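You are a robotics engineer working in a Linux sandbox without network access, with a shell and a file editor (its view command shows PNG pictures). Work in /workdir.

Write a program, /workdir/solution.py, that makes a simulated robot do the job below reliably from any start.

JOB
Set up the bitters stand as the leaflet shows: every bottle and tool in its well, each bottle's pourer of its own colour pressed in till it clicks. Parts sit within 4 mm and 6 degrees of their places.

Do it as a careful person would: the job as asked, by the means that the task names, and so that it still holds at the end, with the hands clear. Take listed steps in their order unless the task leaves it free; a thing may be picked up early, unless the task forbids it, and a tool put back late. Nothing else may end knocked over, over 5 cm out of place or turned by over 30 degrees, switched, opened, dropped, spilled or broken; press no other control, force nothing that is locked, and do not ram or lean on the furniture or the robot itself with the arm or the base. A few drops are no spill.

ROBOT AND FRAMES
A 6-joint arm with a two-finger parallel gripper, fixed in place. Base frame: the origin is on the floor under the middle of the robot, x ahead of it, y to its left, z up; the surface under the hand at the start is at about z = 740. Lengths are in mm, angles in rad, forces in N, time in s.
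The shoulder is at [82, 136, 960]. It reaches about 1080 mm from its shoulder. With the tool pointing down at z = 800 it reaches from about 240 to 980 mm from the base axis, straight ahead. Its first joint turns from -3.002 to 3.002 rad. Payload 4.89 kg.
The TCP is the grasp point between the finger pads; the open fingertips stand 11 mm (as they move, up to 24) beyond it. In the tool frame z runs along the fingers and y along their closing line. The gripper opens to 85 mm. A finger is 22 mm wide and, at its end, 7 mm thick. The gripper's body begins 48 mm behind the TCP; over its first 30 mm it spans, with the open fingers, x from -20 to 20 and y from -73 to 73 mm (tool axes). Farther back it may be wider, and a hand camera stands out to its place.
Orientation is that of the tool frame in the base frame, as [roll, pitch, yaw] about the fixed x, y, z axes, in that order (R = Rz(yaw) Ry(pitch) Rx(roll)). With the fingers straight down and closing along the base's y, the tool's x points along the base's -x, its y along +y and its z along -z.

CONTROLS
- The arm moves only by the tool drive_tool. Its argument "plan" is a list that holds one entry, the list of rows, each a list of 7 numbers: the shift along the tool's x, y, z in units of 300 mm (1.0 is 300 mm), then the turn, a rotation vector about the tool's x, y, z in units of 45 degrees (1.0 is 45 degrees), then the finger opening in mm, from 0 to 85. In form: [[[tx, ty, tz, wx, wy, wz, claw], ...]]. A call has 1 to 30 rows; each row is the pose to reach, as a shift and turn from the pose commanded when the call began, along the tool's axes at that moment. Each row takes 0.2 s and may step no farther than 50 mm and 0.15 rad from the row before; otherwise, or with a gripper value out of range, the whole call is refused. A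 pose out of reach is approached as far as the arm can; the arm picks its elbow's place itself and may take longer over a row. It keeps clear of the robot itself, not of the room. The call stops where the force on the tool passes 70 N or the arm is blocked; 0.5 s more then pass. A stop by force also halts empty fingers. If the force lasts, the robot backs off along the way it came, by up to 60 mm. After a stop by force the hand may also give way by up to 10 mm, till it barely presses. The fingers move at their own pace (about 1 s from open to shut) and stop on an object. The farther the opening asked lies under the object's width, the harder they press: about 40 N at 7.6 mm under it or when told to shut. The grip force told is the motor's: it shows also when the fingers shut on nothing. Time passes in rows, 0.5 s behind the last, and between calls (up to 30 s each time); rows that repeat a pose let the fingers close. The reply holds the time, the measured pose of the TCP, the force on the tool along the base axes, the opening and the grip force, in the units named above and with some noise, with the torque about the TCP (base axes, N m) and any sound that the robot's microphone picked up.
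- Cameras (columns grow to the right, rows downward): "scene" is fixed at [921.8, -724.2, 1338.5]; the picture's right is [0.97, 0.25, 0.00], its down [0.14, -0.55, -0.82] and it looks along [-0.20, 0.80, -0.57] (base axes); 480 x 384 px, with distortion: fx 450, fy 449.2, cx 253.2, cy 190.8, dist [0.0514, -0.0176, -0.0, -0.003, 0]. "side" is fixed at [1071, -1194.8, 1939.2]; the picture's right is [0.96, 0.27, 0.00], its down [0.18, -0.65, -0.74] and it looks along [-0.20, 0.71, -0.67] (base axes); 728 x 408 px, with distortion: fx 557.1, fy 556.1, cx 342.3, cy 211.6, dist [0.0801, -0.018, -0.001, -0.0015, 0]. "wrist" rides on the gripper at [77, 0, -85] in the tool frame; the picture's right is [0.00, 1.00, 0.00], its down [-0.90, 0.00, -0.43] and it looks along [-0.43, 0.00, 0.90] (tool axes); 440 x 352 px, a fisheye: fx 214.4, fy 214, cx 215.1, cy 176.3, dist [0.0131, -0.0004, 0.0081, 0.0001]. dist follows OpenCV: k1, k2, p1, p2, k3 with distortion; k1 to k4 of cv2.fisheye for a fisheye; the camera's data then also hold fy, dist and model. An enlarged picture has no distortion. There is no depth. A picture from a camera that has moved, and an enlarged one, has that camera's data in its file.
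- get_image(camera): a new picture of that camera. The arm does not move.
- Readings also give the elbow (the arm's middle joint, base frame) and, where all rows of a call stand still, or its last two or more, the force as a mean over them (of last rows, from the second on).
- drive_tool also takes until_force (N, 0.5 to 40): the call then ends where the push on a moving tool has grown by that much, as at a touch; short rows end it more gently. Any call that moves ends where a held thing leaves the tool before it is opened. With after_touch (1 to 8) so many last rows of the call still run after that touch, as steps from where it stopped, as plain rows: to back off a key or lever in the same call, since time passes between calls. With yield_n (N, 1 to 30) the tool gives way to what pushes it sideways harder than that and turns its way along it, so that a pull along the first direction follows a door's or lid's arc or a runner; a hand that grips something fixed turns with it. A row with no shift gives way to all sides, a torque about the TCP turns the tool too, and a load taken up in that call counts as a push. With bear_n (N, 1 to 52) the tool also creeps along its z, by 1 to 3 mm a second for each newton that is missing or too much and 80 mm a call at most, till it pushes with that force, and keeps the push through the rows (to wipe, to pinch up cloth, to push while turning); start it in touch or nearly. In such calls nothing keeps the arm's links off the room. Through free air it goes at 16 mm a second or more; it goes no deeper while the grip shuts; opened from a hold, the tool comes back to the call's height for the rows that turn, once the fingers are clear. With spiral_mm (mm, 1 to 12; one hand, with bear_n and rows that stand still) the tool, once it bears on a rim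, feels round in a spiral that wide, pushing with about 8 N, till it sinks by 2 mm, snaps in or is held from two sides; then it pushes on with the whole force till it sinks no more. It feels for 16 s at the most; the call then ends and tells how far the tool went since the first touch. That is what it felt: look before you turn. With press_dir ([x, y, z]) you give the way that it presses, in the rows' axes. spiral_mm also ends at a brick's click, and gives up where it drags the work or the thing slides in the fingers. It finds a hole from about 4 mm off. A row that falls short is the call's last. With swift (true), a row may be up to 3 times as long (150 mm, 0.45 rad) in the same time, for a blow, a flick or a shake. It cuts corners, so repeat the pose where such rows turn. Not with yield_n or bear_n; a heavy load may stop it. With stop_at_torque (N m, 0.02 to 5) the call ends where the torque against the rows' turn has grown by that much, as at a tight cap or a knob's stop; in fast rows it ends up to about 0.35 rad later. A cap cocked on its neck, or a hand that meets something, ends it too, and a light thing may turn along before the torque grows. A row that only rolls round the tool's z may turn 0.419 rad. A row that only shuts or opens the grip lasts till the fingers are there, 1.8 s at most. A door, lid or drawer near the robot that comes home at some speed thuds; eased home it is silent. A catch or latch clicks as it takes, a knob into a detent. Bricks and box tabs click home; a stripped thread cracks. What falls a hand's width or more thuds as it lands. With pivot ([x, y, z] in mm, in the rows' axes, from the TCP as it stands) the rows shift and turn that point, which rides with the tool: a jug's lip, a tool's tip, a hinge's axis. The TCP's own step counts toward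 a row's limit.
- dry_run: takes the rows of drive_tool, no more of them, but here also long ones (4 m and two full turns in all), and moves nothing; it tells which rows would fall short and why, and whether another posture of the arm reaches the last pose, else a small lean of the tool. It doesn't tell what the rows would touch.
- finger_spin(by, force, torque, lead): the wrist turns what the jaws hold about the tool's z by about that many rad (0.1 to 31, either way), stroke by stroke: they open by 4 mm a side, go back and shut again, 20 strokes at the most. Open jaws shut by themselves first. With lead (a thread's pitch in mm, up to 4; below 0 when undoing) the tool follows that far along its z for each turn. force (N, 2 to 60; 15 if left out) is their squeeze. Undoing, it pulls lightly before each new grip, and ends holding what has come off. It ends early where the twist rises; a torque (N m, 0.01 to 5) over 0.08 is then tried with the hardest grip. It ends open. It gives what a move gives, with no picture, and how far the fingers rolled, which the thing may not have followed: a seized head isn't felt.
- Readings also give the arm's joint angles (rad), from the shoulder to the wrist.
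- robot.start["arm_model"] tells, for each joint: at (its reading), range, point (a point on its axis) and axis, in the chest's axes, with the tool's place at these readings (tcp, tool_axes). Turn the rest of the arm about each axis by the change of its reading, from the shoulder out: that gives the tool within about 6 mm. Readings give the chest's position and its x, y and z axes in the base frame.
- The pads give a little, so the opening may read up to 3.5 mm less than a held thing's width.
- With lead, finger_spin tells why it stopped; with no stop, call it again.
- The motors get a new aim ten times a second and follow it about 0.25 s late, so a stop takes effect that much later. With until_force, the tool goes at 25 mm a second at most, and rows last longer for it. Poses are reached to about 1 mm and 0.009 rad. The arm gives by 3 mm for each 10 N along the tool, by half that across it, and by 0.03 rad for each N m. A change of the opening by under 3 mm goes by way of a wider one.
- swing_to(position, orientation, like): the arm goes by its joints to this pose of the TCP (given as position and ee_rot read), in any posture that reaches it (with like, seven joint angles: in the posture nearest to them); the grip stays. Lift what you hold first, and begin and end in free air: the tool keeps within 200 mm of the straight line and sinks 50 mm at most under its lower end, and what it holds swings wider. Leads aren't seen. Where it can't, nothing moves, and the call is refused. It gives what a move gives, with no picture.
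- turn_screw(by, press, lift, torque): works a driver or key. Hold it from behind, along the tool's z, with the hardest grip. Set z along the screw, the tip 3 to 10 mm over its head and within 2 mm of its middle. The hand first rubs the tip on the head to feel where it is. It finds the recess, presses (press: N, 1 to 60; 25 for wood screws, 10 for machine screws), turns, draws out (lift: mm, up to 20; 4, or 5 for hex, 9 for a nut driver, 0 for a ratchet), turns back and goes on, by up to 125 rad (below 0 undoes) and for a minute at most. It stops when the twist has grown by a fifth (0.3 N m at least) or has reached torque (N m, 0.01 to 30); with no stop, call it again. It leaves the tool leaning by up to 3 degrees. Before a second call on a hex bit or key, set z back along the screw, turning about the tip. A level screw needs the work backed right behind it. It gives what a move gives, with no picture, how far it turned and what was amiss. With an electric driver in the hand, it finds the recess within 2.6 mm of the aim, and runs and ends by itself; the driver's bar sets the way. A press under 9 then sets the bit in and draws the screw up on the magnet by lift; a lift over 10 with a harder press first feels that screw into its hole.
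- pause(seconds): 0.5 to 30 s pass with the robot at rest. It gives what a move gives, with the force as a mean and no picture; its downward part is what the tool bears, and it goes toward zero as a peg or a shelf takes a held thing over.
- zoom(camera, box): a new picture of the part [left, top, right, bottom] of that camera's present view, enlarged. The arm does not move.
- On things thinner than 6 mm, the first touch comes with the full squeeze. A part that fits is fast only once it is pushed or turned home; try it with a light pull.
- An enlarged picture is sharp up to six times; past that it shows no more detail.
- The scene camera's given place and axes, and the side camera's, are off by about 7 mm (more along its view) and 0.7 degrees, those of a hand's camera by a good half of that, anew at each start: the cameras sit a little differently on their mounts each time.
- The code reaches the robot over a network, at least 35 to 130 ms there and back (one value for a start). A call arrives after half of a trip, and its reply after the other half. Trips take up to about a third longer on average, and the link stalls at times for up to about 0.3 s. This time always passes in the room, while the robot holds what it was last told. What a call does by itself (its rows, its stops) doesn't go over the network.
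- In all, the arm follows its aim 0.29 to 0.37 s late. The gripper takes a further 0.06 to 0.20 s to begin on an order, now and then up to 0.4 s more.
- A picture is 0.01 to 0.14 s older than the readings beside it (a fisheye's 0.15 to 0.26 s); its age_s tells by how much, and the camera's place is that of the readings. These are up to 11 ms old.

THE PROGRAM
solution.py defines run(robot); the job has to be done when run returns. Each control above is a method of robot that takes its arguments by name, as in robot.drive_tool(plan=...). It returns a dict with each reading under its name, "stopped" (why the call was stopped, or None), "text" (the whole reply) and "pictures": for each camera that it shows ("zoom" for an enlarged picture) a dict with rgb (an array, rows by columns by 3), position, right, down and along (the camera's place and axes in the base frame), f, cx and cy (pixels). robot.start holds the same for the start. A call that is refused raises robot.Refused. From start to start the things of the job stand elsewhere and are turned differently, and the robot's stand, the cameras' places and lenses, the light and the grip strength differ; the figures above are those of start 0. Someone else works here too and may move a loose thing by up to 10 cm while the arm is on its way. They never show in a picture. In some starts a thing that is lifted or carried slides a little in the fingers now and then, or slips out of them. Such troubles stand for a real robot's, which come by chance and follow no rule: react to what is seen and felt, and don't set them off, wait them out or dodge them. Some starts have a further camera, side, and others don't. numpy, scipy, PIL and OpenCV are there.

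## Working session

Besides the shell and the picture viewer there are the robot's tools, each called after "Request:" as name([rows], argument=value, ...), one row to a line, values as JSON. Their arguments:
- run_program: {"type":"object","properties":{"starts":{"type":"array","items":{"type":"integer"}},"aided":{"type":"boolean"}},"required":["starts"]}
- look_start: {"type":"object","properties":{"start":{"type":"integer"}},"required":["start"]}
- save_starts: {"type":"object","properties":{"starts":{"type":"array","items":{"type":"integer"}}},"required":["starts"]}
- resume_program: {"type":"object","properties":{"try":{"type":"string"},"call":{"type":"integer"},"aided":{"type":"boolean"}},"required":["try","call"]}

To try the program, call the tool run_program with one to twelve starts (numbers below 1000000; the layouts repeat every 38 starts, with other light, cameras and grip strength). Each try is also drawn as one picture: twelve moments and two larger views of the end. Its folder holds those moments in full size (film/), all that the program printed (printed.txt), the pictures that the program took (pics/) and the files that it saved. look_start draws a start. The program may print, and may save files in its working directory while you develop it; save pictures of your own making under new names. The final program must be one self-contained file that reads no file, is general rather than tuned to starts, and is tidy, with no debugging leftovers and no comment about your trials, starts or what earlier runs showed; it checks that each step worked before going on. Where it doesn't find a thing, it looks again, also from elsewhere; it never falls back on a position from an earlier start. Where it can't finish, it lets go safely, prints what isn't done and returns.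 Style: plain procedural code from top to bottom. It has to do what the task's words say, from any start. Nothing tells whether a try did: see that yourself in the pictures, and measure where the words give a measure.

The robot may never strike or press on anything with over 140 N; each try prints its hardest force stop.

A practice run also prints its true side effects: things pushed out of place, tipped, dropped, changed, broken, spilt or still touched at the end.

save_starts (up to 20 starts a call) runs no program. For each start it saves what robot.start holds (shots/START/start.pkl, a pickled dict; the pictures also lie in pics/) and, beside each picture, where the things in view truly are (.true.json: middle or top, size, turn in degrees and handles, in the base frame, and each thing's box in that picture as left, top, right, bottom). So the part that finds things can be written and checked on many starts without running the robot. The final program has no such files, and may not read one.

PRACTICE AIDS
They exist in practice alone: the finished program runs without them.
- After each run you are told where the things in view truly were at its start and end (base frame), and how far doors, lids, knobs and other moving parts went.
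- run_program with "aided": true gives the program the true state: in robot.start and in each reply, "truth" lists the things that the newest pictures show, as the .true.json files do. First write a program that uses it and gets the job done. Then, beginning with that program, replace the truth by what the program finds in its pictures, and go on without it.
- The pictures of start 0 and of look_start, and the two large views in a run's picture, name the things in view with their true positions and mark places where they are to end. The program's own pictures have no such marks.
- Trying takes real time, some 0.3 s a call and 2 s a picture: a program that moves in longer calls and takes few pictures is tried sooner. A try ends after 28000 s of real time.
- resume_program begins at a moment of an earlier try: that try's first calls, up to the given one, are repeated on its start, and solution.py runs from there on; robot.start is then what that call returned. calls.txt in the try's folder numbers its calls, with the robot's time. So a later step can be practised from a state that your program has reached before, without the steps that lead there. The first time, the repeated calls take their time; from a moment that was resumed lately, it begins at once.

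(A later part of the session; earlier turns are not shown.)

Request:
run_program(starts=[2,0,4,13,23,37,10,6], aided=true)

```text
start 2: the program ran to its end; ended at 941 s after 453 calls; force stops 0; side effects: none; picture: runs/013_start2/film.png
truly, at the start (base frame, mm): bitters stand middle [785.0, -14.0, 760.0], turned -45.0 degrees; small orange bottle middle [515.0, -14.0, 802.0], turned 65.0 degrees; small green bottle middle [641.0, 143.0, 802.0], turned -173.0 degrees; small purple bottle middle [744.0, 237.0, 802.0], turned 174.0 degrees; small blue bottle middle [531.0, 87.0, 802.0], turned 52.0 degrees; thimble measure middle [693.0, -141.0, 778.0], turned -74.0 degrees; citrus mister middle [905.0, -269.0, 791.0], turned -73.0 degrees; wooden muddler middle [863.0, -297.0, 808.0], turned 135.0 degrees; orange pourer middle [889.0, -341.0, 773.0], turned -58.0 degrees; green pourer middle [961.0, -75.0, 755.0], turned 176.0 degrees; purple pourer middle [762.0, -236.0, 773.0], turned 50.0 degrees; blue pourer middle [1037.0, -190.0, 782.0], turned -58.0 degrees
truly, at the end (base frame, mm): bitters stand middle [785.0, -14.0, 760.0], turned -45.0 degrees; small orange bottle middle [729.0, 97.0, 810.0], turned 80.0 degrees; small green bottle middle [783.0, 41.0, 810.0], turned 173.0 degrees; small purple bottle middle [840.0, -14.0, 810.0], turned 159.0 degrees; small blue bottle middle [894.0, -69.0, 810.0], turned 53.0 degrees; thimble measure middle [698.0, 8.0, 786.0], turned -14.0 degrees; citrus mister middle [754.0, -47.0, 799.0], turned -58.0 degrees; wooden muddler middle [807.0, -101.0, 816.0], turned 150.0 degrees; orange pourer middle [729.0, 97.0, 889.0], turned -44.0 degrees; green pourer middle [783.0,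 41.0, 889.0], turned -42.0 degrees; purple pourer middle [840.0, -14.0, 889.0], turned -44.0 degrees; blue pourer middle [894.0, -69.0, 889.0], turned -44.0 degrees; pourer block middle [987.0, -176.0, 753.0], turned -56.0 degrees; bitters leaflet middle [1034.0, 48.0, 873.0], turned -44.0 degrees
Done: all parts are in their places.
calls 453 pictures 139 real 1584

start 0: the program ran to its end; ended at 738 s after 379 calls; force stops 0; side effects: none; picture: runs/013_start0/film.png
truly, at the start (base frame, mm): bitters stand middle [784.0, 81.0, 760.0], turned -43.0 degrees; small orange bottle middle [557.0, 107.0, 802.0], turned 179.0 degrees; small green bottle middle [545.0, 211.0, 802.0], turned -42.0 degrees; small purple bottle middle [625.0, 57.0, 802.0], turned -42.0 degrees; small blue bottle middle [472.0, 158.0, 802.0], turned -156.0 degrees; thimble measure middle [818.0, -175.0, 778.0], turned 54.0 degrees; citrus mister middle [959.0, -207.0, 791.0], turned -46.0 degrees; wooden muddler middle [847.0, -242.0, 808.0], turned 142.0 degrees; orange pourer middle [769.0, -134.0, 773.0], turned 13.0 degrees; green pourer middle [908.0, -163.0, 773.0], turned -78.0 degrees; purple pourer middle [908.0, -56.0, 759.0], turned 157.0 degrees; blue pourer middle [898.0, -293.0, 773.0], turned -132.0 degrees
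truly, at the end (base frame, mm): bitters stand middle [784.0, 81.0, 760.0], turned -43.0 degrees; small orange bottle middle [726.0, 190.0, 810.0], turned -180.0 degrees; small green bottle middle [782.0, 136.0, 810.0], turned -55.0 degrees; small purple bottle middle [839.0, 81.0, 810.0], turned -132.0 degrees; small blue bottle middle [896.0, 28.0, 810.0], turned -170.0 degrees; thimble measure middle [696.0, 103.0, 786.0], turned 70.0 degrees; citrus mister middle [753.0, 49.0, 799.0], turned -30.0 degrees; wooden muddler middle [810.0, -6.0, 816.0], turned 158.0 degrees; orange pourer middle [726.0, 190.0, 889.0], turned -44.0 degrees; green pourer middle [782.0, 136.0, 889.0], turned -43.0 degrees; purple pourer middle [839.0, 81.0, 889.0], turned -45.0 degrees; blue pourer middle [896.0, 28.0, 889.0], turned -43.0 degrees; bitters leaflet middle [1021.0, 123.0, 873.0], turned -45.0 degrees; pourer block middle [990.0, -106.0, 753.0], turned -45.0 degrees
Done: all parts are in their places.
calls 379 pictures 112 real 1263

start 4: the program ran to its end; ended at 969 s after 434 calls; force stops 0; side effects: none; picture: runs/013_start4/film.png
truly, at the start (base frame, mm): bitters stand middle [643.0, 57.0, 760.0], turned -45.0 degrees; small orange bottle middle [666.0, 329.0, 802.0], turned 11.0 degrees; small green bottle middle [432.0, 54.0, 802.0], turned -28.0 degrees; small purple bottle middle [503.0, -8.0, 802.0], turned 57.0 degrees; small blue bottle middle [389.0, 220.0, 802.0], turned -19.0 degrees; thimble measure middle [671.0, -175.0, 778.0], turned -29.0 degrees; citrus mister middle [570.0, -59.0, 791.0], turned -150.0 degrees; wooden muddler middle [730.0, -213.0, 808.0], turned 133.0 degrees; orange pourer middle [799.0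, -248.0, 773.0], turned 73.0 degrees; green pourer middle [917.0, -162.0, 773.0], turned 121.0 degrees; purple pourer middle [742.0, -303.0, 773.0], turned -78.0 degrees; blue pourer middle [788.0, -217.0, 755.0], turned -41.0 degrees; pourer block middle [846.0, -102.0, 753.0], turned -44.0 degrees
truly, at the end (base frame, mm): bitters stand middle [643.0, 57.0, 760.0], turned -45.0 degrees; small orange bottle middle [588.0, 165.0, 810.0], turned 12.0 degrees; small green bottle middle [643.0, 110.0, 810.0], turned -13.0 degrees; small purple bottle middle [698.0, 56.0, 810.0], turned 72.0 degrees; small blue bottle middle [752.0, 0.0, 810.0], turned -50.0 degrees; thimble measure middle [556.0, 80.0, 786.0], turned -14.0 degrees; citrus mister middle [611.0, 24.0, 799.0], turned -76.0 degrees; wooden muddler middle [667.0, -31.0, 816.0], turned 148.0 degrees; orange pourer middle [588.0, 165.0, 889.0], turned -45.0 degrees; green pourer middle [643.0, 110.0, 889.0], turned -43.0 degrees; purple pourer middle [698.0, 56.0, 889.0], turned -44.0 degrees; blue pourer middle [752.0, 0.0, 889.0], turned -45.0 degrees; bitters leaflet middle [860.0, 132.0, 873.0], turned -45.0 degrees; pourer block middle [846.0, -102.0, 753.0], turned -44.0 degrees; green coupling middle [817.0, 419.0, 749.0], turned 136.0 degrees; brown coupling middle [791.0, 459.0, 749.0], turned 136.0 degrees
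Done: all parts are in their places.
calls 434 pictures 144 real 1614

start 13: the program ran to its end; ended at 770 s after 362 calls; force stops 0; side effects: none; picture: runs/013_start13/film.png
truly, at the start (base frame, mm): bitters stand middle [678.0, 38.0, 760.0], turned -45.0 degrees; small orange bottle middle [437.0, 80.0, 802.0], turned 63.0 degrees; small green bottle middle [593.0, 290.0, 802.0], turned 153.0 degrees; small purple bottle middle [518.0, 242.0, 802.0], turned -155.0 degrees; small blue bottle middle [548.0, -22.0, 802.0], turned -50.0 degrees; thimble measure middle [763.0, -193.0, 778.0], turned 148.0 degrees; citrus mister middle [592.0, -122.0, 791.0], turned -81.0 degrees; wooden muddler middle [715.0, -161.0, 808.0], turned 125.0 degrees; orange pourer middle [668.0, -189.0, 773.0], turned 46.0 degrees; green pourer middle [796.0, -106.0, 756.0], turned -153.0 degrees; purple pourer middle [785.0, -305.0, 773.0], turned 155.0 degrees; blue pourer middle [832.0, -247.0, 773.0], turned 150.0 degrees; bitters leaflet middle [883.0, 125.0, 873.0], turned -43.0 degrees; pourer block middle [898.0, -148.0, 753.0], turned -50.0 degrees
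truly, at the end (base frame, mm): bitters stand middle [678.0, 38.0, 760.0], turned -45.0 degrees; small orange bottle middle [625.0, 148.0, 810.0], turned 75.0 degrees; small green bottle middle [678.0, 91.0, 810.0], turned 134.0 degrees; small purple bottle middle [733.0, 39.0, 810.0], turned -170.0 degrees; small blue bottle middle [787.0, -20.0, 810.0], turned -50.0 degrees; thimble measure middle [591.0, 62.0, 786.0], turned 164.0 degrees; citrus mister middle [645.0, 7.0, 799.0], turned -66.0 degrees; wooden muddler middle [700.0, -49.0, 816.0], turned 140.0 degrees; orange pourer middle [625.0, 148.0, 889.0], turned -46.0 degrees; green pourer middle [678.0, 91.0, 889.0], turned -50.0 degrees; purple pourer middle [733.0, 39.0, 889.0], turned -46.0 degrees; blue pourer middle [787.0, -20.0, 889.0], turned -46.0 degrees; bitters leaflet middle [883.0, 125.0, 873.0], turned -43.0 degrees; pourer block middle [898.0, -148.0, 753.0], turned -50.0 degrees
Done: all parts are in their places.
calls 362 pictures 117 real 1349

start 23: the program ran to its end; ended at 797 s after 421 calls; force stops 0; side effects: none; picture: runs/013_start23/film.png
truly, at the start (base frame, mm): bitters stand middle [688.0, 104.0, 760.0], turned -47.0 degrees; small orange bottle middle [623.0, 329.0, 802.0], turned -123.0 degrees; small green bottle middle [525.0, 66.0, 802.0], turned -151.0 degrees; small purple bottle middle [549.0, 278.0, 802.0], turned -161.0 degrees; small blue bottle middle [438.0, 141.0, 802.0], turned 141.0 degrees; thimble measure middle [822.0, -211.0, 778.0], turned -175.0 degrees; citrus mister middle [671.0, -130.0, 791.0], turned 92.0 degrees; wooden muddler middle [748.0, -131.0, 808.0], turned 149.0 degrees; orange pourer middle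 [749.0, -231.0, 773.0], turned -34.0 degrees; green pourer middle [835.0, -161.0, 755.0], turned 122.0 degrees; purple pourer middle [542.0, -45.0, 773.0], turned -100.0 degrees; blue pourer middle [933.0, -59.0, 782.0], turned -43.0 degrees
truly, at the end (base frame, mm): bitters stand middle [688.0, 104.0, 760.0], turned -47.0 degrees; small orange bottle middle [637.0, 216.0, 810.0], turned -125.0 degrees; small green bottle middle [688.0, 158.0, 810.0], turned 117.0 degrees; small purple bottle middle [743.0, 100.0, 810.0], turned -172.0 degrees; small blue bottle middle [795.0, 45.0, 810.0], turned 139.0 degrees; thimble measure middle [601.0, 132.0, 786.0], turned -149.0 degrees; citrus mister middle [655.0, 73.0, 799.0], turned 136.0 degrees; wooden muddler middle [708.0, 16.0, 816.0], turned 161.0 degrees; orange pourer middle [637.0, 216.0, 889.0], turned -48.0 degrees; green pourer middle [688.0, 158.0, 889.0], turned -47.0 degrees; purple pourer middle [743.0, 100.0, 889.0], turned -47.0 degrees; blue pourer middle [795.0, 45.0, 889.0], turned -47.0 degrees; pourer block middle [883.0, -61.0, 753.0], turned -43.0 degrees; bitters leaflet middle [912.0, 177.0, 873.0], turned -45.0 degrees
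Done: all parts are in their places.
calls 421 pictures 122 real 1359

start 37: the program ran to its end; ended at 710 s after 367 calls; force stops 0; side effects: none; picture: runs/013_start37/film.png
truly, at the start (base frame, mm): bitters stand middle [608.0, 35.0, 760.0], turned -46.0 degrees; small orange bottle middle [607.0, -152.0, 802.0], turned -114.0 degrees; small green bottle middle [322.0, 137.0, 802.0], turned -28.0 degrees; small purple bottle middle [396.0, 21.0, 802.0], turned 52.0 degrees; small blue bottle middle [442.0, 158.0, 802.0], turned 47.0 degrees; thimble measure middle [732.0, -223.0, 778.0], turned 19.0 degrees; citrus mister middle [525.0, -92.0, 791.0], turned -176.0 degrees; wooden muddler middle [686.0, -186.0, 808.0], turned 144.0 degrees; orange pourer middle [877.0, -202.0, 773.0], turned 144.0 degrees; green pourer middle [753.0, -56.0, 771.0], turned -114.0 degrees; purple pourer middle [794.0, -269.0, 773.0], turned -172.0 degrees; blue pourer middle [857.0, -138.0, 782.0], turned -47.0 degrees; pourer block middle [807.0, -136.0, 753.0], turned -47.0 degrees; bitters leaflet middle [843.0, 86.0, 873.0], turned -47.0 degrees
truly, at the end (base frame, mm): bitters stand middle [608.0, 35.0, 760.0], turned -46.0 degrees; small orange bottle middle [553.0, 146.0, 810.0], turned -85.0 degrees; small green bottle middle [607.0, 88.0, 810.0], turned -29.0 degrees; small purple bottle middle [662.0, 34.0, 810.0], turned 66.0 degrees; small blue bottle middle [717.0, -21.0, 810.0], turned 31.0 degrees; thimble measure middle [521.0, 59.0, 786.0], turned 19.0 degrees; citrus mister middle [576.0, 4.0, 799.0], turned -177.0 degrees; wooden muddler middle [630.0, -50.0, 816.0], turned 143.0 degrees; orange pourer middle [553.0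, 146.0, 889.0], turned -47.0 degrees; green pourer middle [607.0, 88.0, 889.0], turned -44.0 degrees; purple pourer middle [662.0, 34.0, 889.0], turned -46.0 degrees; blue pourer middle [717.0, -21.0, 889.0], turned -46.0 degrees; pourer block middle [807.0, -136.0, 753.0], turned -47.0 degrees; bitters leaflet middle [843.0, 86.0, 873.0], turned -47.0 degrees
Done: all parts are in their places.
calls 367 pictures 112 real 1226

start 10: the program ran to its end; ended at 606 s after 340 calls; force stops 0; side effects: none; picture: runs/013_start10/film.png
truly, at the start (base frame, mm): bitters stand middle [544.0, -49.0, 760.0], turned 137.0 degrees; small orange bottle middle [354.0, 67.0, 802.0], turned -21.0 degrees; small green bottle middle [444.0, 268.0, 802.0], turned -140.0 degrees; small purple bottle middle [306.0, 140.0, 802.0], turned -105.0 degrees; small blue bottle middle [561.0, 135.0, 802.0], turned 62.0 degrees; thimble measure middle [700.0, -182.0, 778.0], turned 136.0 degrees; citrus mister middle [709.0, -321.0, 791.0], turned 123.0 degrees; wooden muddler middle [654.0, -222.0, 808.0], turned 111.0 degrees; orange pourer middle [708.0, 22.0, 773.0], turned -139.0 degrees; green pourer middle [750.0, -14.0, 773.0], turned 137.0 degrees; purple pourer middle [753.0, -261.0, 773.0], turned 93.0 degrees; blue pourer middle [662.0, -290.0, 773.0], turned -137.0 degrees
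truly, at the end (base frame, mm): bitters stand middle [544.0, -49.0, 760.0], turned 137.0 degrees; small orange bottle middle [601.0, -158.0, 810.0], turned -34.0 degrees; small green bottle middle [545.0, -104.0, 810.0], turned -165.0 degrees; small purple bottle middle [490.0, -50.0, 810.0], turned -103.0 degrees; small blue bottle middle [432.0, 6.0, 810.0], turned 63.0 degrees; thimble measure middle [631.0, -70.0, 786.0], turned 138.0 degrees; citrus mister middle [575.0, -17.0, 799.0], turned 139.0 degrees; wooden muddler middle [518.0, 36.0, 816.0], turned -18.0 degrees; orange pourer middle [601.0, -158.0, 889.0], turned 137.0 degrees; green pourer middle [545.0, -104.0, 889.0], turned 137.0 degrees; purple pourer middle [490.0, -50.0, 889.0], turned 137.0 degrees; blue pourer middle [432.0, 6.0, 889.0], turned 136.0 degrees; bitters leaflet middle [834.0, 110.0, 873.0], turned -45.0 degrees; pourer block middle [813.0, -141.0, 753.0], turned -45.0 degrees
Done: all parts are in their places.
calls 340 pictures 105 real 1092

start 6: the program ran to its end; ended at 597 s after 320 calls; force stops 0; side effects: none; picture: runs/013_start6/film.png
truly, at the start (base frame, mm): bitters stand middle [723.0, 117.0, 760.0], turned -44.0 degrees; small orange bottle middle [668.0, -37.0, 802.0], turned 88.0 degrees; small green bottle middle [540.0, 107.0, 802.0], turned -31.0 degrees; small purple bottle middle [575.0, 27.0, 802.0], turned 171.0 degrees; small blue bottle middle [509.0, 294.0, 802.0], turned -113.0 degrees; thimble measure middle [865.0, -151.0, 778.0], turned -111.0 degrees; citrus mister middle [784.0, -133.0, 791.0], turned 140.0 degrees; wooden muddler middle [821.0, -233.0, 808.0], turned 116.0 degrees; orange pourer middle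 [749.0, -80.0, 773.0], turned 131.0 degrees; green pourer middle [771.0, -203.0, 773.0], turned 160.0 degrees; purple pourer middle [981.0, -164.0, 773.0], turned -62.0 degrees; blue pourer middle [891.0, -209.0, 773.0], turned -38.0 degrees
truly, at the end (base frame, mm): bitters stand middle [723.0, 117.0, 760.0], turned -44.0 degrees; small orange bottle middle [667.0, 227.0, 810.0], turned 121.0 degrees; small green bottle middle [721.0, 174.0, 810.0], turned -29.0 degrees; small purple bottle middle [776.0, 118.0, 810.0], turned -171.0 degrees; small blue bottle middle [832.0, 64.0, 810.0], turned -142.0 degrees; thimble measure middle [635.0, 139.0, 786.0], turned -79.0 degrees; citrus mister middle [692.0, 86.0, 799.0], turned 156.0 degrees; wooden muddler middle [748.0, 31.0, 816.0], turned 133.0 degrees; orange pourer middle [667.0, 227.0, 889.0], turned -43.0 degrees; green pourer middle [721.0, 174.0, 889.0], turned -43.0 degrees; purple pourer middle [776.0, 118.0, 889.0], turned -44.0 degrees; blue pourer middle [832.0, 64.0, 889.0], turned -45.0 degrees; bitters leaflet middle [957.0, 182.0, 873.0], turned -47.0 degrees; pourer block middle [955.0, -71.0, 753.0], turned -45.0 degrees; green coupling middle [923.0, 454.0, 749.0], turned 136.0 degrees
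Done: all parts are in their places.
calls 320 pictures 99 real 1053
```

```bash
cd /workdir && ls && wc -l src/*.py && ls runs | tail -20 && python3 odd.py '013*' | head -150
```

```text
dev
mk.sh
mont.py
odd.py
pics
runs
shots
solution.py
src
start0
tr.sh
v
  291 src/a_geometry.py
   39 src/b_camera.py
  248 src/c_colours.py
  301 src/d_edges.py
  225 src/e_motion.py
  154 src/f_plans.py
  498 src/g_job.py
 1756 total
009_start8
010_start9
011_start0
011_start13
011_start17
011_start3
011_start4
011_start7
012_start0
012_start17
012_start3
012_start7
013_start0
013_start10
013_start13
013_start2
013_start23
013_start37
013_start4
013_start6
== 013_start0
[193] measure 3v 0.79 purpleP [927.8 -79. 745.9] lean 66.4 yaw 152 err [0.1 0.5 0.3] tilt 67 yaw 157.0
[193] grip > purpleP cost 7.1 w30 open 48 tilt 17
[219] confirm_seated purpleP False
[219] twist_and_press > purpleP
[310] measure 1v 0.32 mister [956.7 -200.1 740. ] yaw 0 err [-2.3 6.9 0. ]
== 013_start10
[252] fit_held 1v 0.97 muddler [652.3 -222.6 790.5] lean 0.5 yaw -0 err [-1. -0.1 1. ] tilt 1 change [0.4 -0.3 -3.6]
[256] check_parts ['thimble']
[256] search_again > {'thimble'}
[268] check_parts ['thimble']
[271] fit_held 1v 0.72 muddler [515.3 39.5 802.4] lean 2.0 yaw -133 err [-0.7 1.3 -6.2] change [-2. 1.8 1.1]
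[276] lower left -3.2 xy [-0.3 0.7] F [0.11 -0.28 -0.53] M [-0.06, -0.02, 0.0]
== 013_start13
[30] fit_held 1v 0.89 orangeB [437. 80.6 787.9] lean 0.6 yaw 0 err [0.7 0.9 1.4] change [0.3 -0.4 -4.8]
[187] grip > greenP cost 4.8 w30 open 48 tilt 52
[206] confirm_seated greenP False
[206] twist_and_press > greenP
[211] measure 1v 0.98 greenP [677.3 92.7 855.1] yaw -37 err [-0.7 1.7 -0.4] yaw -42.0
== 013_start2
[147] check_parts ['purpleP']
[147] search_again > {'purpleP'}
[162] check_parts ['purpleP']
[182] grip > greenP cost 5.5 w12 open 30
[192] fit_held 1v 0.95 greenP [635.3 -82.6 780. ] lean 100.1 yaw -53 err [0.4 -0.3 0.1] tilt 99 yaw -57.0 change [1.9 0.2 2.9]
[194] lower left 4.8 xy [2.4 -2.1] F [-0.2 0.6 1.7] M [0.01, 0.0, -0.02]
[210] grip > greenP cost 4.2 w30 open 48 tilt 52
[268] grip > blueP cost 6.1 w9 open 27 tilt 26
[277] fit_held 1v 0.53 blueP [1035.1 -188.6 861.1] lean 3.9 yaw -58 err [1.4 -0.3 -2.5] tilt 9 yaw -38.0 change [-1.1 0.4 -0.6]
[279] fit_held 1v 0.69 blueP [892.5 -70.5 897. ] lean 0.6 yaw -45 err [0.9 -0.4 -2.5] tilt 11 yaw -25.0 change [-1.7 -0. -0.3]
[283] lower left 14.2 xy [-0.1 0.6] F [-0.3 0. 0.7] M [-0.01, -0.04, 0.03]
[285] fit_held 1v 0.80 blueP [894.4 -68.7 880.8] lean 1.4 yaw -45 err [-0.4 0. -2.7] tilt 11 yaw -25.0 change [0.2 0.4 0.2]
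[288] lower left 14.5 xy [1.2 0.1] F [-0.2 -0.4 0.9] M [0.0, 0.03, 0.01]
[295] lower left 14.8 xy [1.1 1.1] F [-0.2 0.9 1.8] M [0.05, -0.05, 0.01]
[298] lower left 14.8 xy [-0.6 1.5] F [-0.1 -0.1 1.2] M [0.0, 0.0, 0.01]
[301] lower left 14.2 xy [-0.5 -0.5] F [-0.5 -0.7 1.1] M [0.02, 0.02, 0.0]
[303] fit_held 1v 0.83 blueP [892.8 -69.8 879.1] lean 0.3 yaw -45 err [-0.2 0.4 -2.4] tilt 10 yaw -25.0 change [0. 0.4 0.2]
[306] lower left 13.4 xy [-0.4 -1.8] F [-0.3 -0.5 -0.8] M [0.0, -0.02, 0.02]
[309] lower left 14.0 xy [0.7 -1.4] F [-0.4 0.1 1.7] M [-0.03, 0.03, -0.01]
[313] lower left 15.5 xy [2.9 -0.8] F [-0.1 0. 0.8] M [0.01, 0.01, -0.01]
[322] lower left 15.2 xy [1.8 1.8] F [0.2 -0.2 1.4] M [0.02, 0.0, 0.01]
[324] fit_held 1v 0.78 blueP [896. -67.9 880.7] lean 0.5 yaw -45 err [-0.2 -0.2 -1.8] tilt 10 yaw -24.0 change [0.2 -0.1 0.3]
[326] lower left 15.7 xy [-1.8 2.4] F [0.1 -0.8 1.3] M [0.03, -0.02, -0.02]
[334] lower left 15.5 xy [-2. 0.5] F [-0.2 -0.6 1.8] M [0.0, -0.01, 0.01]
[344] confirm_seated blueP False
[344] twist_and_press > blueP
[417] measure 2v 0.43 mister [753.6 -46.5 747.9] yaw 0 err [-0.4 0.5 -0.1]
== 013_start23
[196] measure 2v 0.75 greenP [497.5 49.5 758. ] lean 89.5 yaw -89 err [1. 0.4 3.2] tilt 90 yaw -88.0
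[201] measure 3v 0.78 greenP [497.6 49.5 758. ] lean 89.7 yaw -89 err [1.1 0.4 3.2] tilt 90 yaw -88.0
[201] grip > greenP cost 3.9 w30 open 48 tilt 43
[217] fit_held 1v 0.94 greenP [689. 161. 893.2] lean 0.9 yaw -48 err [0.4 -1.4 1.7] tilt 1 yaw 59.0 change [-0.1 1. -0.3]
[233] confirm_seated greenP False
[233] twist_and_press > greenP
[263] fit_held 1v 0.94 purpleP [543.6 -45.8 885.5] lean 0.7 yaw -102 err [1.4 0.8 1. ] tilt 1 yaw -111.0 change [0.2 0.5 0.7]
[265] fit_held 1v 0.94 purpleP [742.8 103.1 892.8] lean 0.3 yaw -48 err [0.8 1.2 0.3] yaw -56.0 change [0.3 0.5 -0. ]
[280] confirm_seated purpleP False
[280] twist_and_press > purpleP
== 013_start37
 0.90 greenP [756.2 -61.4 739.9] yaw -0 err [3.2 -5.4 2.4] tilt 37 yaw -114.0
[177] measure 2v 0.87 greenP [765.2 -72.8 746. ] lean 37.2 yaw -119 err [-0.2 0.2 1.7] tilt 38 yaw -114.0
[182] grip > greenP cost 5.5 w30 open 48 tilt 9
[318] grip False w57.6 tcp err [-1.1 0.1 106.4]
[322] check_parts ['thimble']
[322] search_again > {'thimble'}
[333] check_parts ['thimble']
== 013_start4
[79] measure 2v 0.45 greenB [643.8 111.8 748. ] yaw -0 err [0.8 0.8 0.5]
[82] measure 3v 0.43 greenB [642.4 111.3 748.1] yaw -0 err [-0.6 0.3 0.6]
[82] confirm_seated greenB False
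[91] measure 2v 0.45 greenB [642. 111.2 748. ] yaw 0 err [-1. 0.2 0.5]
[95] measure 3v 0.42 greenB [642.2 111. 748. ] yaw 0 err [-0.8 -0. 0.5]
[101] check_parts ['orangeP']
[101] search_again > {'orangeP'}
[120] measure 2v 0.49 greenB [643. 112. 748.1] yaw 0 err [0. 1. 0.6]
[123] measure 3v 0.41 greenB [643. 111.8 748.1] yaw 0 err [0. 0.8 0.6]
[123] confirm_seated greenB False
[291] fit_held 1v 0.92 blueP [812.3 -194. 901.9] lean 89.1 yaw -41 err [1.3 -1.2 0.5] tilt 89 yaw -41.0 change [0.8 -1.5 -5.4]
[311] grip > blueP cost 4.7 w30 open 48 tilt 52
[323] fit_held 1v 0.95 blueP [754.8 -0.7 894.8] lean 0.1 yaw -45 err [0.8 -1.7 0.3] yaw -52.0 change [1.1 0. -1.2]
[336] confirm_seated blueP False
[336] twist_and_press > blueP
== 013_start6
[37] fit_held 1v 0.91 orangeB [665.9 224.3 795.2] lean 0.8 yaw 31 err [1.2 1.1 1.7] change [0.1 -0.5 -5.8]
[277] measure 1v 0.45 mister [692.5 87.2 748. ] yaw -0 err [0.5 1.2 0. ]
```

```bash
cd /workdir && cat src/g_job.py
```

```text
# ---------------------------------------------------------------- keeping track of things

def look(job, camera, points=None, border=0.0):
    """A list with a new picture, enlarged on the points if there are any; empty if the camera cannot show them."""
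    if camera not in job["mounts"]:
        return []
    view = picture(job, camera) if points is None else close_up(job, camera, points, border)
    return [sort_colours(view, job["world"])] if view else []


def survey(job, whole=True, enlarged=False):
    """Pictures from all round the stand: of the whole table, enlarged ones of the stand, or both."""
    views, target = [], points_of("stand", job["world"]["stand"])
    poses = survey_poses(job["world"]["stand"])
    if poses and gap(job["tcp"], poses[-1])[1] < gap(job["tcp"], poses[0])[1]:
        poses.reverse()
    for k, T in enumerate(poses):
        travel(job, T)
        for camera in ("wrist", "scene") if k in (0, len(poses) - 1) else ("wrist",):
            views += look(job, camera) if whole else []
            views += look(job, camera, target, 40) if enlarged else []
    return views


def locate_fixed(name, views, world, middle, span):
    """Searches for the stand, the block or the leaflet. Returns its pose and the share of outline confirmed."""
    others = solids_but(world, name)
    T = find_fixed(name, views, [] if name == "stand" else others, middle, span)[1]
    return fit_edges(name, T, views, others, (20, 20, 1e-3, 1e-5, 1e-5, 0.1), (14, 10, 7, 5, 3, 2))


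def find_stand(job):
    """Finds the stand and learns from it how the cameras sit. Returns the pictures taken, or None."""
    world = job["world"]
    views = [sort_colours(make_view(job, camera, shot), {}) for camera, shot in job["lenses"].items()]
    drive(job, [shifted(job["aim"], max(0, TABLE + 315 - job["aim"][2, 3]) * UP)])
    for bearing in (0.0, -0.5, 0.5, 0.0):
        guesses = [find_fixed("stand", [view], [], (650, 0), 450) for view in views]
        world["stand"] = max((T for _, T in guesses), key=lambda T: sum(
            score ** 2 for score, other in guesses if gap(T, other)[0] < 60 and gap(T, other)[1] < 0.2))
        job["mounts"] = {camera: np.eye(4) for camera in job["lenses"]}
        views = survey(job, enlarged=True)
        by_hand, by_scene = ([view for view in views if view["camera"] == camera] for camera in ("wrist", "scene"))
        stand = find_fixed("stand", by_hand, [], world["stand"][:3, 3], 60)[1]
        if by_scene:
            seen = find_fixed("stand", by_scene, [], stand[:3, 3], 70)[1]
            ways = [unit(apply(inverse(by_scene[0]["pose"]) @ T, STAND_HEIGHT * UP)) for T in (seen, stand)]
            job["mounts"]["scene"] = pose(turn=turn_between(*ways))
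        world["stand"], shares = calibrate(stand, [view for view in views if "model" not in view], job["mounts"])
        if shares.get("wrist", 0) > 0.7:
            job["mounts"] = {camera: job["mounts"][camera] for camera in shares if shares[camera] > 0.6}
            views = [dict(view, pose=view["given"] @ job["mounts"][view["camera"]])
                     for view in views if view["camera"] in job["mounts"]]
            job["greys"] = {camera: np.median([table_grey(view, world) for view in views if view["camera"] == camera], 0)
                            for camera in job["mounts"]}
            return [sort_colours(view, world) for view in views]
        world.clear()
        job["mounts"] = {camera: np.eye(4) for camera in job["lenses"]}
        travel(job, tool_pose((600 * np.cos(bearing), 600 * np.sin(bearing), TABLE + 400), bearing + np.pi))
        views = [view for camera in job["lenses"] for view in look(job, camera)]
    return None


def take_stock(job):
    """Finds everything on the table. Returns whether the stand is there."""
    world, views = job["world"], find_stand(job)
    if views is None:
        return False
    for name in ("leaflet", "block"):
        T, share = locate_fixed(name, views, world, world["stand"][:3, 3], 450)
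        if share > (0.25 if name == "leaflet" else 0.5):
            world[name] = T
    scores = search_parts(PARTS, [sort_colours(view, world) for view in views], world)
    for name in PARTS:
        if name in world and scores[name] < 0.55 and not examine(job, name):
            search_again(job, [name])
    job["ground"] = [T[:3, 3] for name, T in world.items() if name != "leaflet"]
    job["ground"] += list(apply(world["stand"], grid((-155, 155), (-80, 80), 0)))
    return True


def search_again(job, names):
    """Searches the whole table for parts that are not where they were."""
    views = survey(job)
    check_fixed(job, views)
    search_parts(set(names) | set(check_parts(job, views)), views, job["world"])


def shown(name, T, views, world):
    """The share of a thing's upper half that each of the views shows."""
    points = points_of(name, T)
    points = points[points[:, 2] >= np.median(points[:, 2])]
    return [in_sight(view, points + UP, solids_but(world, name))[1].mean() for view in views]


def check_fixed(job, views):
    """Follows the stand, the block and the leaflet, with what stands in them, if they have been moved."""
    world = job["world"]
    for name in [name for name in world if name not in PARTS and sum(shown(name, world[name], views, world)) > 1.2]:
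        share = fit_edges(name, world[name], views, solids_but(world, name), (1, 1, 1e-3, 1e-5, 1e-5, 0.005), (3, 2))[1]
        if share < 0.35:
            T, better = locate_fixed(name, views, world, world[name][:3, 3], 130)
            if better > 0.6 and sum(shown(name, T, views, world)) > 1.2 and gap(T, world[name])[1] < 0.8:
                body, change = solids_of(name, world[name])[0], T @ inverse(world[name])
                for other in [name] + [part for part in PARTS if part in world and part != job["held"]]:
                    if other == name or distance(body, world[other][None, :3, 3] * [1, 1, 0] + (TABLE + 9) * UP)[0] < 0:
                        world[other] = change @ world[other]


def check_parts(job, views):
    """The loose parts that the views do not show where they were."""
    world, lost = job["world"], []
    for name in PARTS:
        if name in world and name != job["held"] and name not in job["seated"]:
            open_views = [view for view, share in zip(views, shown(name, world[name], views, world)) if share > 0.7]
            score = likeness(name, middle_of(name, world[name]), open_views, world)
            here = score(world[name])
            best, T = climb(lambda T: np.nan_to_num(score(T)), world[name], [slide((8, 0, 0)), slide((0, 8, 0))], 2)
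            if here < 0.2 or gap(T, world[name])[0] > 10 and best > here + 0.2:
                lost.append(name)
    return lost


def stand_has_moved(views, world):
    views = [view for view, share in zip(views, shown("stand", world["stand"], views, world)) if share > 0.5]
    others = solids_but(world, "stand")
    return bool(views and fit_edges("stand", world["stand"], views, others, SHIFT_ONLY, (3, 2))[1] < 0.35)


def watch(job, cameras=("wrist", "scene")):
    """Looks round for things that have been moved and finds them again. Returns whether there were any."""
    world, before = job["world"], dict(job["world"])
    views = [view for camera in cameras for view in look(job, camera)]
    doubted = set(check_parts(job, views) + ["stand"] * stand_has_moved(views, world)) - job["hard to see"]
    if doubted:
        search_again(job, doubted - {"stand"})
    found_moved = {name for name in before if gap(before[name], world[name])[0] > 6}
    job["hard to see"] |= doubted - found_moved
    return bool(found_moved)


def study(job, name, views):
    """Adds a close picture of a part to the views and measures it anew. Returns whether its pose is sure."""
    world = job["world"]
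    views += look(job, "wrist", points_of(name, world[name]), 20)
    sureness, T = measure(name, middle_of(name, world[name]), views[-3:], world)
    if sureness > 0.4:
        world[name] = T
    return sureness > (0.7 if len(views) < 2 else 0.5) and (len(views) > 1 or lean(T) < 0.01)


def change_viewpoint(job, name, views):
    target = points_of(name, job["world"][name])
    ways = [unit(target.mean(0) - view["pose"][:3, 3]) for view in views]
    return any(travel(job, T) for T in itertools.islice(viewpoints(job, name, target, ways), 6))


def examine(job, name, views=None):
    """Looks at a part from up to three sides. Returns whether it is there."""
    views = [] if views is None else views
    while len(views) < 3:
        count = len(views)
        if change_viewpoint(job, name, views) and study(job, name, views):
            return True
        if len(views) == count:
            break
    return False


def is_on_seat(name, world):
    if name not in world or host_of(name) not in world:
        return False
    return lean(world[name]) < 0.06 and gap(world[name], seat_of(name, world))[0] < 3.5


def spout_error(name, world):
    return wrap(heading(world["stand"]) - heading(world[name]))


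# ---------------------------------------------------------------- handling a part

def reach_for(job, name, choose):
    """Brings the hand above a part and measures it from there. choose(sure) gives a plan as plan_move does.
    Returns the plan that holds now (or None), and whether the part has been seen well."""
    views, sure, stay = [], False, None
    for _ in range(8):
        plan = choose(sure)
        if sure and (plan is None or stay is job["aim"] and all(np.less(gap(above(plan[1]), stay), (30, 0.3)))):
            return plan, True
        if not (plan and (sure or not views) and ready_hand(job, plan)):
            if len(views) > 3 or not change_viewpoint(job, name, views):
                break
        stay, before = job["aim"], job["world"][name]
        watch(job, ["wrist"] if views else ["wrist", "scene"])
        if gap(before, job["world"][name])[0] > 6:
            views, sure = [], False
        elif stay is job["aim"]:
            sure = study(job, name, views)
    return None, False


def ready_hand(job, plan):
    if not travel(job, above(plan[1])):
        return False
    set_claw(job, plan[3])
    return True


def rise(job):
    drive(job, [raised(job["aim"], NEAR), above(job["aim"])], step=20, rest=3)


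def grip(job, name, plan):
    """Comes down on a part and shuts the fingers on it. Returns whether they hold it; if not, the hand is clear."""
    _, tool, width, opening = plan
    drive(job, [above(tool)], rest=1)
    set_claw(job, opening)
    for goal in (raised(tool, NEAR), tool):
        if drive(job, [goal], step=12, until_force=8) and gap(job["tcp"], goal)[0] > 3:
            rise(job)
            return False
        settle(job, goal, tip_reach(width) * UP, 0.8 if opening > width + 12 else 0.4)
    set_claw(job, 0)
    if not -5 < job["width"] - width < 7 or job["width"] < 3:
        let_go(job, opening)
        return False
    held = inverse(job["tcp"]) @ job["world"][name]
    job["held"], job["origin"] = name, job["world"][name]
    job["pinch"] = apply(inverse(job["world"][name]) @ tool, (tip_reach(width) - 6) * UP)
    job["in_hand"] = shifted(held, (0, -apply(held, job["pinch"])[1], 0))
    return True


def let_go(job, opening):
    """Opens the fingers and takes the hand up."""
    if job["held"] and job["width"] > 3:
        job["world"][job["held"]] = job["tcp"] @ job["in_hand"]
    job["held"] = None
    set_claw(job, min(opening, 85))
    rise(job)


def check_hold(job, also=()):
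    """Measures how the part lies in the fingers now. Returns the picture, or nothing if the part is gone."""
    name, world = job["held"], job["world"]
    if job["width"] < 3:
        return []
    world[name] = job["tcp"] @ job["in_hand"]
    views = look(job, "wrist", np.vstack([points_of(name, world[name]), *also]), 12)
    sureness, T = fit_held(name, views, world, job["tcp"], job["pinch"])
    if sureness > 0.4:
        world[name], job["in_hand"] = T, inverse(job["tcp"]) @ T
    return views


def carry(job, seats, depth):
    """Takes the held part to just over one of the seats(), which is depth deep. Returns that seat, or None."""
    name, world, seat = job["held"], job["world"], None
    host = host_of(name)
    for _ in range(5):
        views = check_hold(job, [] if seat is None or not depth else [circle(*seat[:2, 3], seat[2, 3] + depth, 30, 8)[0]])
        if not views:
            return None
        there = seat is not None and np.linalg.norm((world[name] - seat)[:2, 3]) < 25
        moved_meanwhile = there and watch(job, ["wrist"])
        if there and depth and not moved_meanwhile:
            world[host] = fit_edges(host, world[host], views, solids_but(world, host), (1, 1, 0.1, 1e-5, 1e-5, 1e-4),
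                                    (2.5, 1.5, 1, 0.8))[0]
        seat = plan_release(name, job["in_hand"], job["width"], seats(), world, job["tcp"], 1.6)[1]
        if seat is None:
            return None
        goal = shifted(seat, (depth + 22) * UP) @ inverse(job["in_hand"])
        if there and not moved_meanwhile and all(np.less(gap(goal, job["tcp"]), (30, 0.3))):
            return seat
        if not travel(job, goal):
            seat = None
    return None


def lower(job, seat, force, beyond=3.0, **options):
    """Takes the held part straight down to the seat's height till it is stopped. Returns how much is left."""
    left = (job["tcp"] @ job["in_hand"] - seat)[2, 3]
    drive(job, [shifted(job["aim"], -(left + beyond) * UP)], step=5, until_force=force, **options)
    return (job["tcp"] @ job["in_hand"] - seat)[2, 3]


def insert(job, seat, depth):
    """Lowers the held part into its well or neck, feeling round if it meets the rim. Returns whether it is in."""
    offsets = [np.zeros(3)] + [point for radius in (1.4, 2.8) for point in circle(0, 0, 0, radius, 2)[0][::2]]
    for count, offset in enumerate(offsets):
        start = shifted(seat, offset + (depth + 6) * UP) @ inverse(job["in_hand"])
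        if count:
            drive(job, [shifted(job["aim"], (start[2, 3] - job["tcp"][2, 3] + 1) * UP)], rest=1)
        if count % 4 == 1:
            check_hold(job)
            start = shifted(seat, offset + (depth + 6) * UP) @ inverse(job["in_hand"])
        drive(job, [start], step=10, rest=1)
        settle(job, start, job["in_hand"][:3, 3], 0.35)
        left = lower(job, seat, 4)
        if job["width"] < 3:
            return False
        if left < depth - 5:
            if left > 3:
                lower(job, seat, 9, yield_n=2)
            return True
    rise(job)
    return False


def press(job, name):
    """Presses a pourer, held by its collar, into the neck till it clicks."""
    seat = seat_of(name, job["world"])
    for force in (12, 16):
        if any("snap" in sound or "click" in sound for sound in job["heard"]):
            break
        lower(job, seat, force, beyond=2 + 0.7 * force)
    if any("snap" in sound or "click" in sound for sound in job["heard"]):
        job["clicked"].add(name)


def move_part(job, name, plan, seats, depth):
    """Picks a part up by the plan and sets it on one of the seats(). Returns whether all went as planned."""
    world = job["world"]
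    if not grip(job, name, plan):
        return False
    width, job["heard"] = job["width"], []
    rise(job)
    seat = carry(job, seats, depth)
    done = seat is not None and (insert(job, seat, depth) if depth else lower(job, seat, 3, beyond=5) < 5)
    if done and depth and kind_of(name) == "pourer":
        if width > 25:
            press(job, name)
        elif job["heard"]:
            job["clicked"].add(name)
    if not done and job["width"] > 3:
        put_back(job)
    slipped = job["width"] < 3
    let_go(job, width + 11)
    if slipped:
        job["robot"].pause(seconds=2)
        search_again(job, [name])
    elif done and depth:
        world[name] = pose(seat[:3, 3], (0, 0, heading(world[name])))
    return done


def put_back(job):
    """Sets the held part down on a free spot, or else where it was."""
    name, world, origin = job["held"], job["world"], job["origin"]
    spots = seats_aside(name, {**world, name: origin}, job["ground"]) + [(5, origin)]
    seat = plan_release(name, job["in_hand"], job["width"], spots, world, job["tcp"], 1.6)[1]
    seat = origin if seat is None else seat
    if travel(job, shifted(seat, 30 * UP) @ inverse(job["in_hand"])):
        lower(job, seat, 3, beyond=5)


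def plan_twist(name, world, near):
    """A plan as from plan_move for turning a pourer in its bottle and pressing it."""
    (firm, loose), T = surroundings(world, name), world[name]
    error = spout_error(name, world)
    options = [(cost + 0.5 * gap(tool, near)[1], tool) for cost, tool, width in grips_on(name, T) if width == 30]
    for share in (1, 0.5, 0.25):
        for cost, tool in sorted(options, key=lambda option: option[0])[:120]:
            sweep = [T @ pose(turn=(0, 0, part * share * error)) @ inverse(T) @ tool for part in np.linspace(0, 1, 7)]
            rolls = [angles_for(step, 1) for step in sweep]
            if all(q is not None for q in rolls) and np.abs(np.diff([q[5] for q in rolls])).max() < 1:
                if all(crowding(step, 30, 42, firm, loose) < np.inf for step in sweep):
                    return share * error, tool, 30, 42
    return None


def twist_and_press(job, name):
    """Turns a pourer that stands in its bottle till the spout points as in the leaflet, and presses it home."""
    world = job["world"]
    plan, _ = reach_for(job, name, lambda sure: plan_twist(name, world, job["tcp"]))
    if plan and is_on_seat(name, world) and grip(job, name, plan):
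        T, job["heard"] = job["tcp"] @ job["in_hand"], []
        count = int(abs(plan[0]) / 0.1) + 1
        drive(job, [T @ pose(turn=(0, 0, plan[0] * (k + 1) / count)) @ inverse(T) @ job["aim"] for k in range(count)],
              stop_at_torque=0.6)
        if name not in job["clicked"]:
            press(job, name)
            job["presses"][name] = job["presses"].get(name, 0) + 1
        let_go(job, 42)
        world[name] = pose(T[:3, 3], (0, 0, heading(world[name])))


def make_room(job, name):
    """Puts aside a loose neighbour that keeps the hand from a part."""
    world = job["world"]
    aside = seats_aside(name, world, job["ground"])
    neighbours = sorted((other for other in PARTS if other in world and other != name and not is_on_seat(other, world)),
                        key=lambda other: gap(world[other], world[name])[0])[:3]
    for left_out in [[other] for other in neighbours] + [neighbours[:2], neighbours]:
        without = {other: T for other, T in world.items() if other not in left_out}
        if left_out and any(plan_move(name, seats, without, job["tcp"]) for seats in (seats_for(name, world), aside)):
            for other in left_out:
                spots = seats_aside(other, world, job["ground"], shunned=world[name][:3, 3])
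                plan, _ = reach_for(job, other, lambda sure: plan_move(other, spots, world, job["tcp"]))
                if plan:
                    move_part(job, other, plan, lambda: spots, 0)
                    return


def fetch(job, name):
    """One move of a part: to its seat if the hand can hold it for that, else first to a free spot."""
    world, way = job["world"], {}

    def choose(sure):
        way["aside"] = None
        plan = plan_move(name, seats_for(name, world), world, job["tcp"])
        if sure and (plan is None or plan[0] > 9):
            if "spots" not in way or gap(way["from"], world[name])[1] > 0.3 and lean(world[name]) > 0.1:
                way["spots"], way["from"] = seats_aside(name, world, job["ground"]), world[name]
            other = plan_move(name, way["spots"], world, job["tcp"])
            if other and (plan is None or other[0] < plan[0] - 3):
                plan, way["aside"] = other, way["spots"]
        return plan
    plan, seen = reach_for(job, name, choose)
    if not seen:
        search_again(job, [name])
    elif is_on_seat(name, world):
        return
    elif plan is None:
        make_room(job, name)
    elif way["aside"]:
        move_part(job, name, plan, lambda: way["aside"], 0)
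    else:
        depth = PLUG if kind_of(name) == "pourer" else STAND_HEIGHT - WELL_FLOOR
        move_part(job, name, plan, lambda: seats_for(name, world), depth)


def confirm_seated(job, name):
    """Looks whether a part sits in its place; a pourer must also have clicked and point the leaflet's way."""
    world, views = job["world"], []
    for attempt in range(2):
        sure = examine(job, name, views) if attempt else study(job, name, views)
        pointing = kind_of(name) != "pourer" or abs(spout_error(name, world)) < (0.06 if attempt else 0.04)
        if sure and is_on_seat(name, world) and pointing:
            return kind_of(name) != "pourer" or name in job["clicked"] or job["presses"].get(name, 0) > 1
    if not sure:
        world[name] = shifted(world[name], 4 * UP)
    return False


def set_up(job, name):
    """Gets one part into its place, whatever it takes. Returns whether it is there."""
    world = job["world"]
    for _ in range(8):
        if name not in world:
            search_again(job, [name])
        if name not in world or host_of(name) not in job["seated"] | {"stand"}:
            return False
        if is_on_seat(name, world) and confirm_seated(job, name):
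            return True
        if is_on_seat(name, world) and kind_of(name) == "pourer":
            twist_and_press(job, name)
        else:
            fetch(job, name)
    return False


def review(job):
    """Looks at the whole stand once more and strikes off the parts that are not in their places."""
    world = job["world"]
    views = survey(job, whole=False, enlarged=True)
    check_fixed(job, views)
    for name in [name for name in ORDER if name in job["seated"]]:
        sureness, T = measure(name, middle_of(name, world[name]), views, world, rough=True)
        if sureness < 0.45 or not is_on_seat(name, {**world, name: T}):
            if not (examine(job, name) and is_on_seat(name, world)):
                job["seated"].discard(name)
                job["clicked"].discard(name)
                search_again(job, [name])


def run(robot):
    job = begin(robot)
    if not take_stock(job):
        print("Not done: the stand was not found.")
        return
    for _ in range(3):
        for name in ORDER:
            try:
                if name not in job["seated"] and set_up(job, name):
                    job["seated"].add(name)
            except robot.Refused:
                job["aim"] = job["tcp"]
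                if job["held"]:
                    put_back(job)
                let_go(job, job["width"] + 11)
        review(job)
        if len(job["seated"]) == len(ORDER):
            print("Done: all parts are in their places.")
            return
    print("Not done:", ", ".join(name for name in ORDER if name not in job["seated"]))
```

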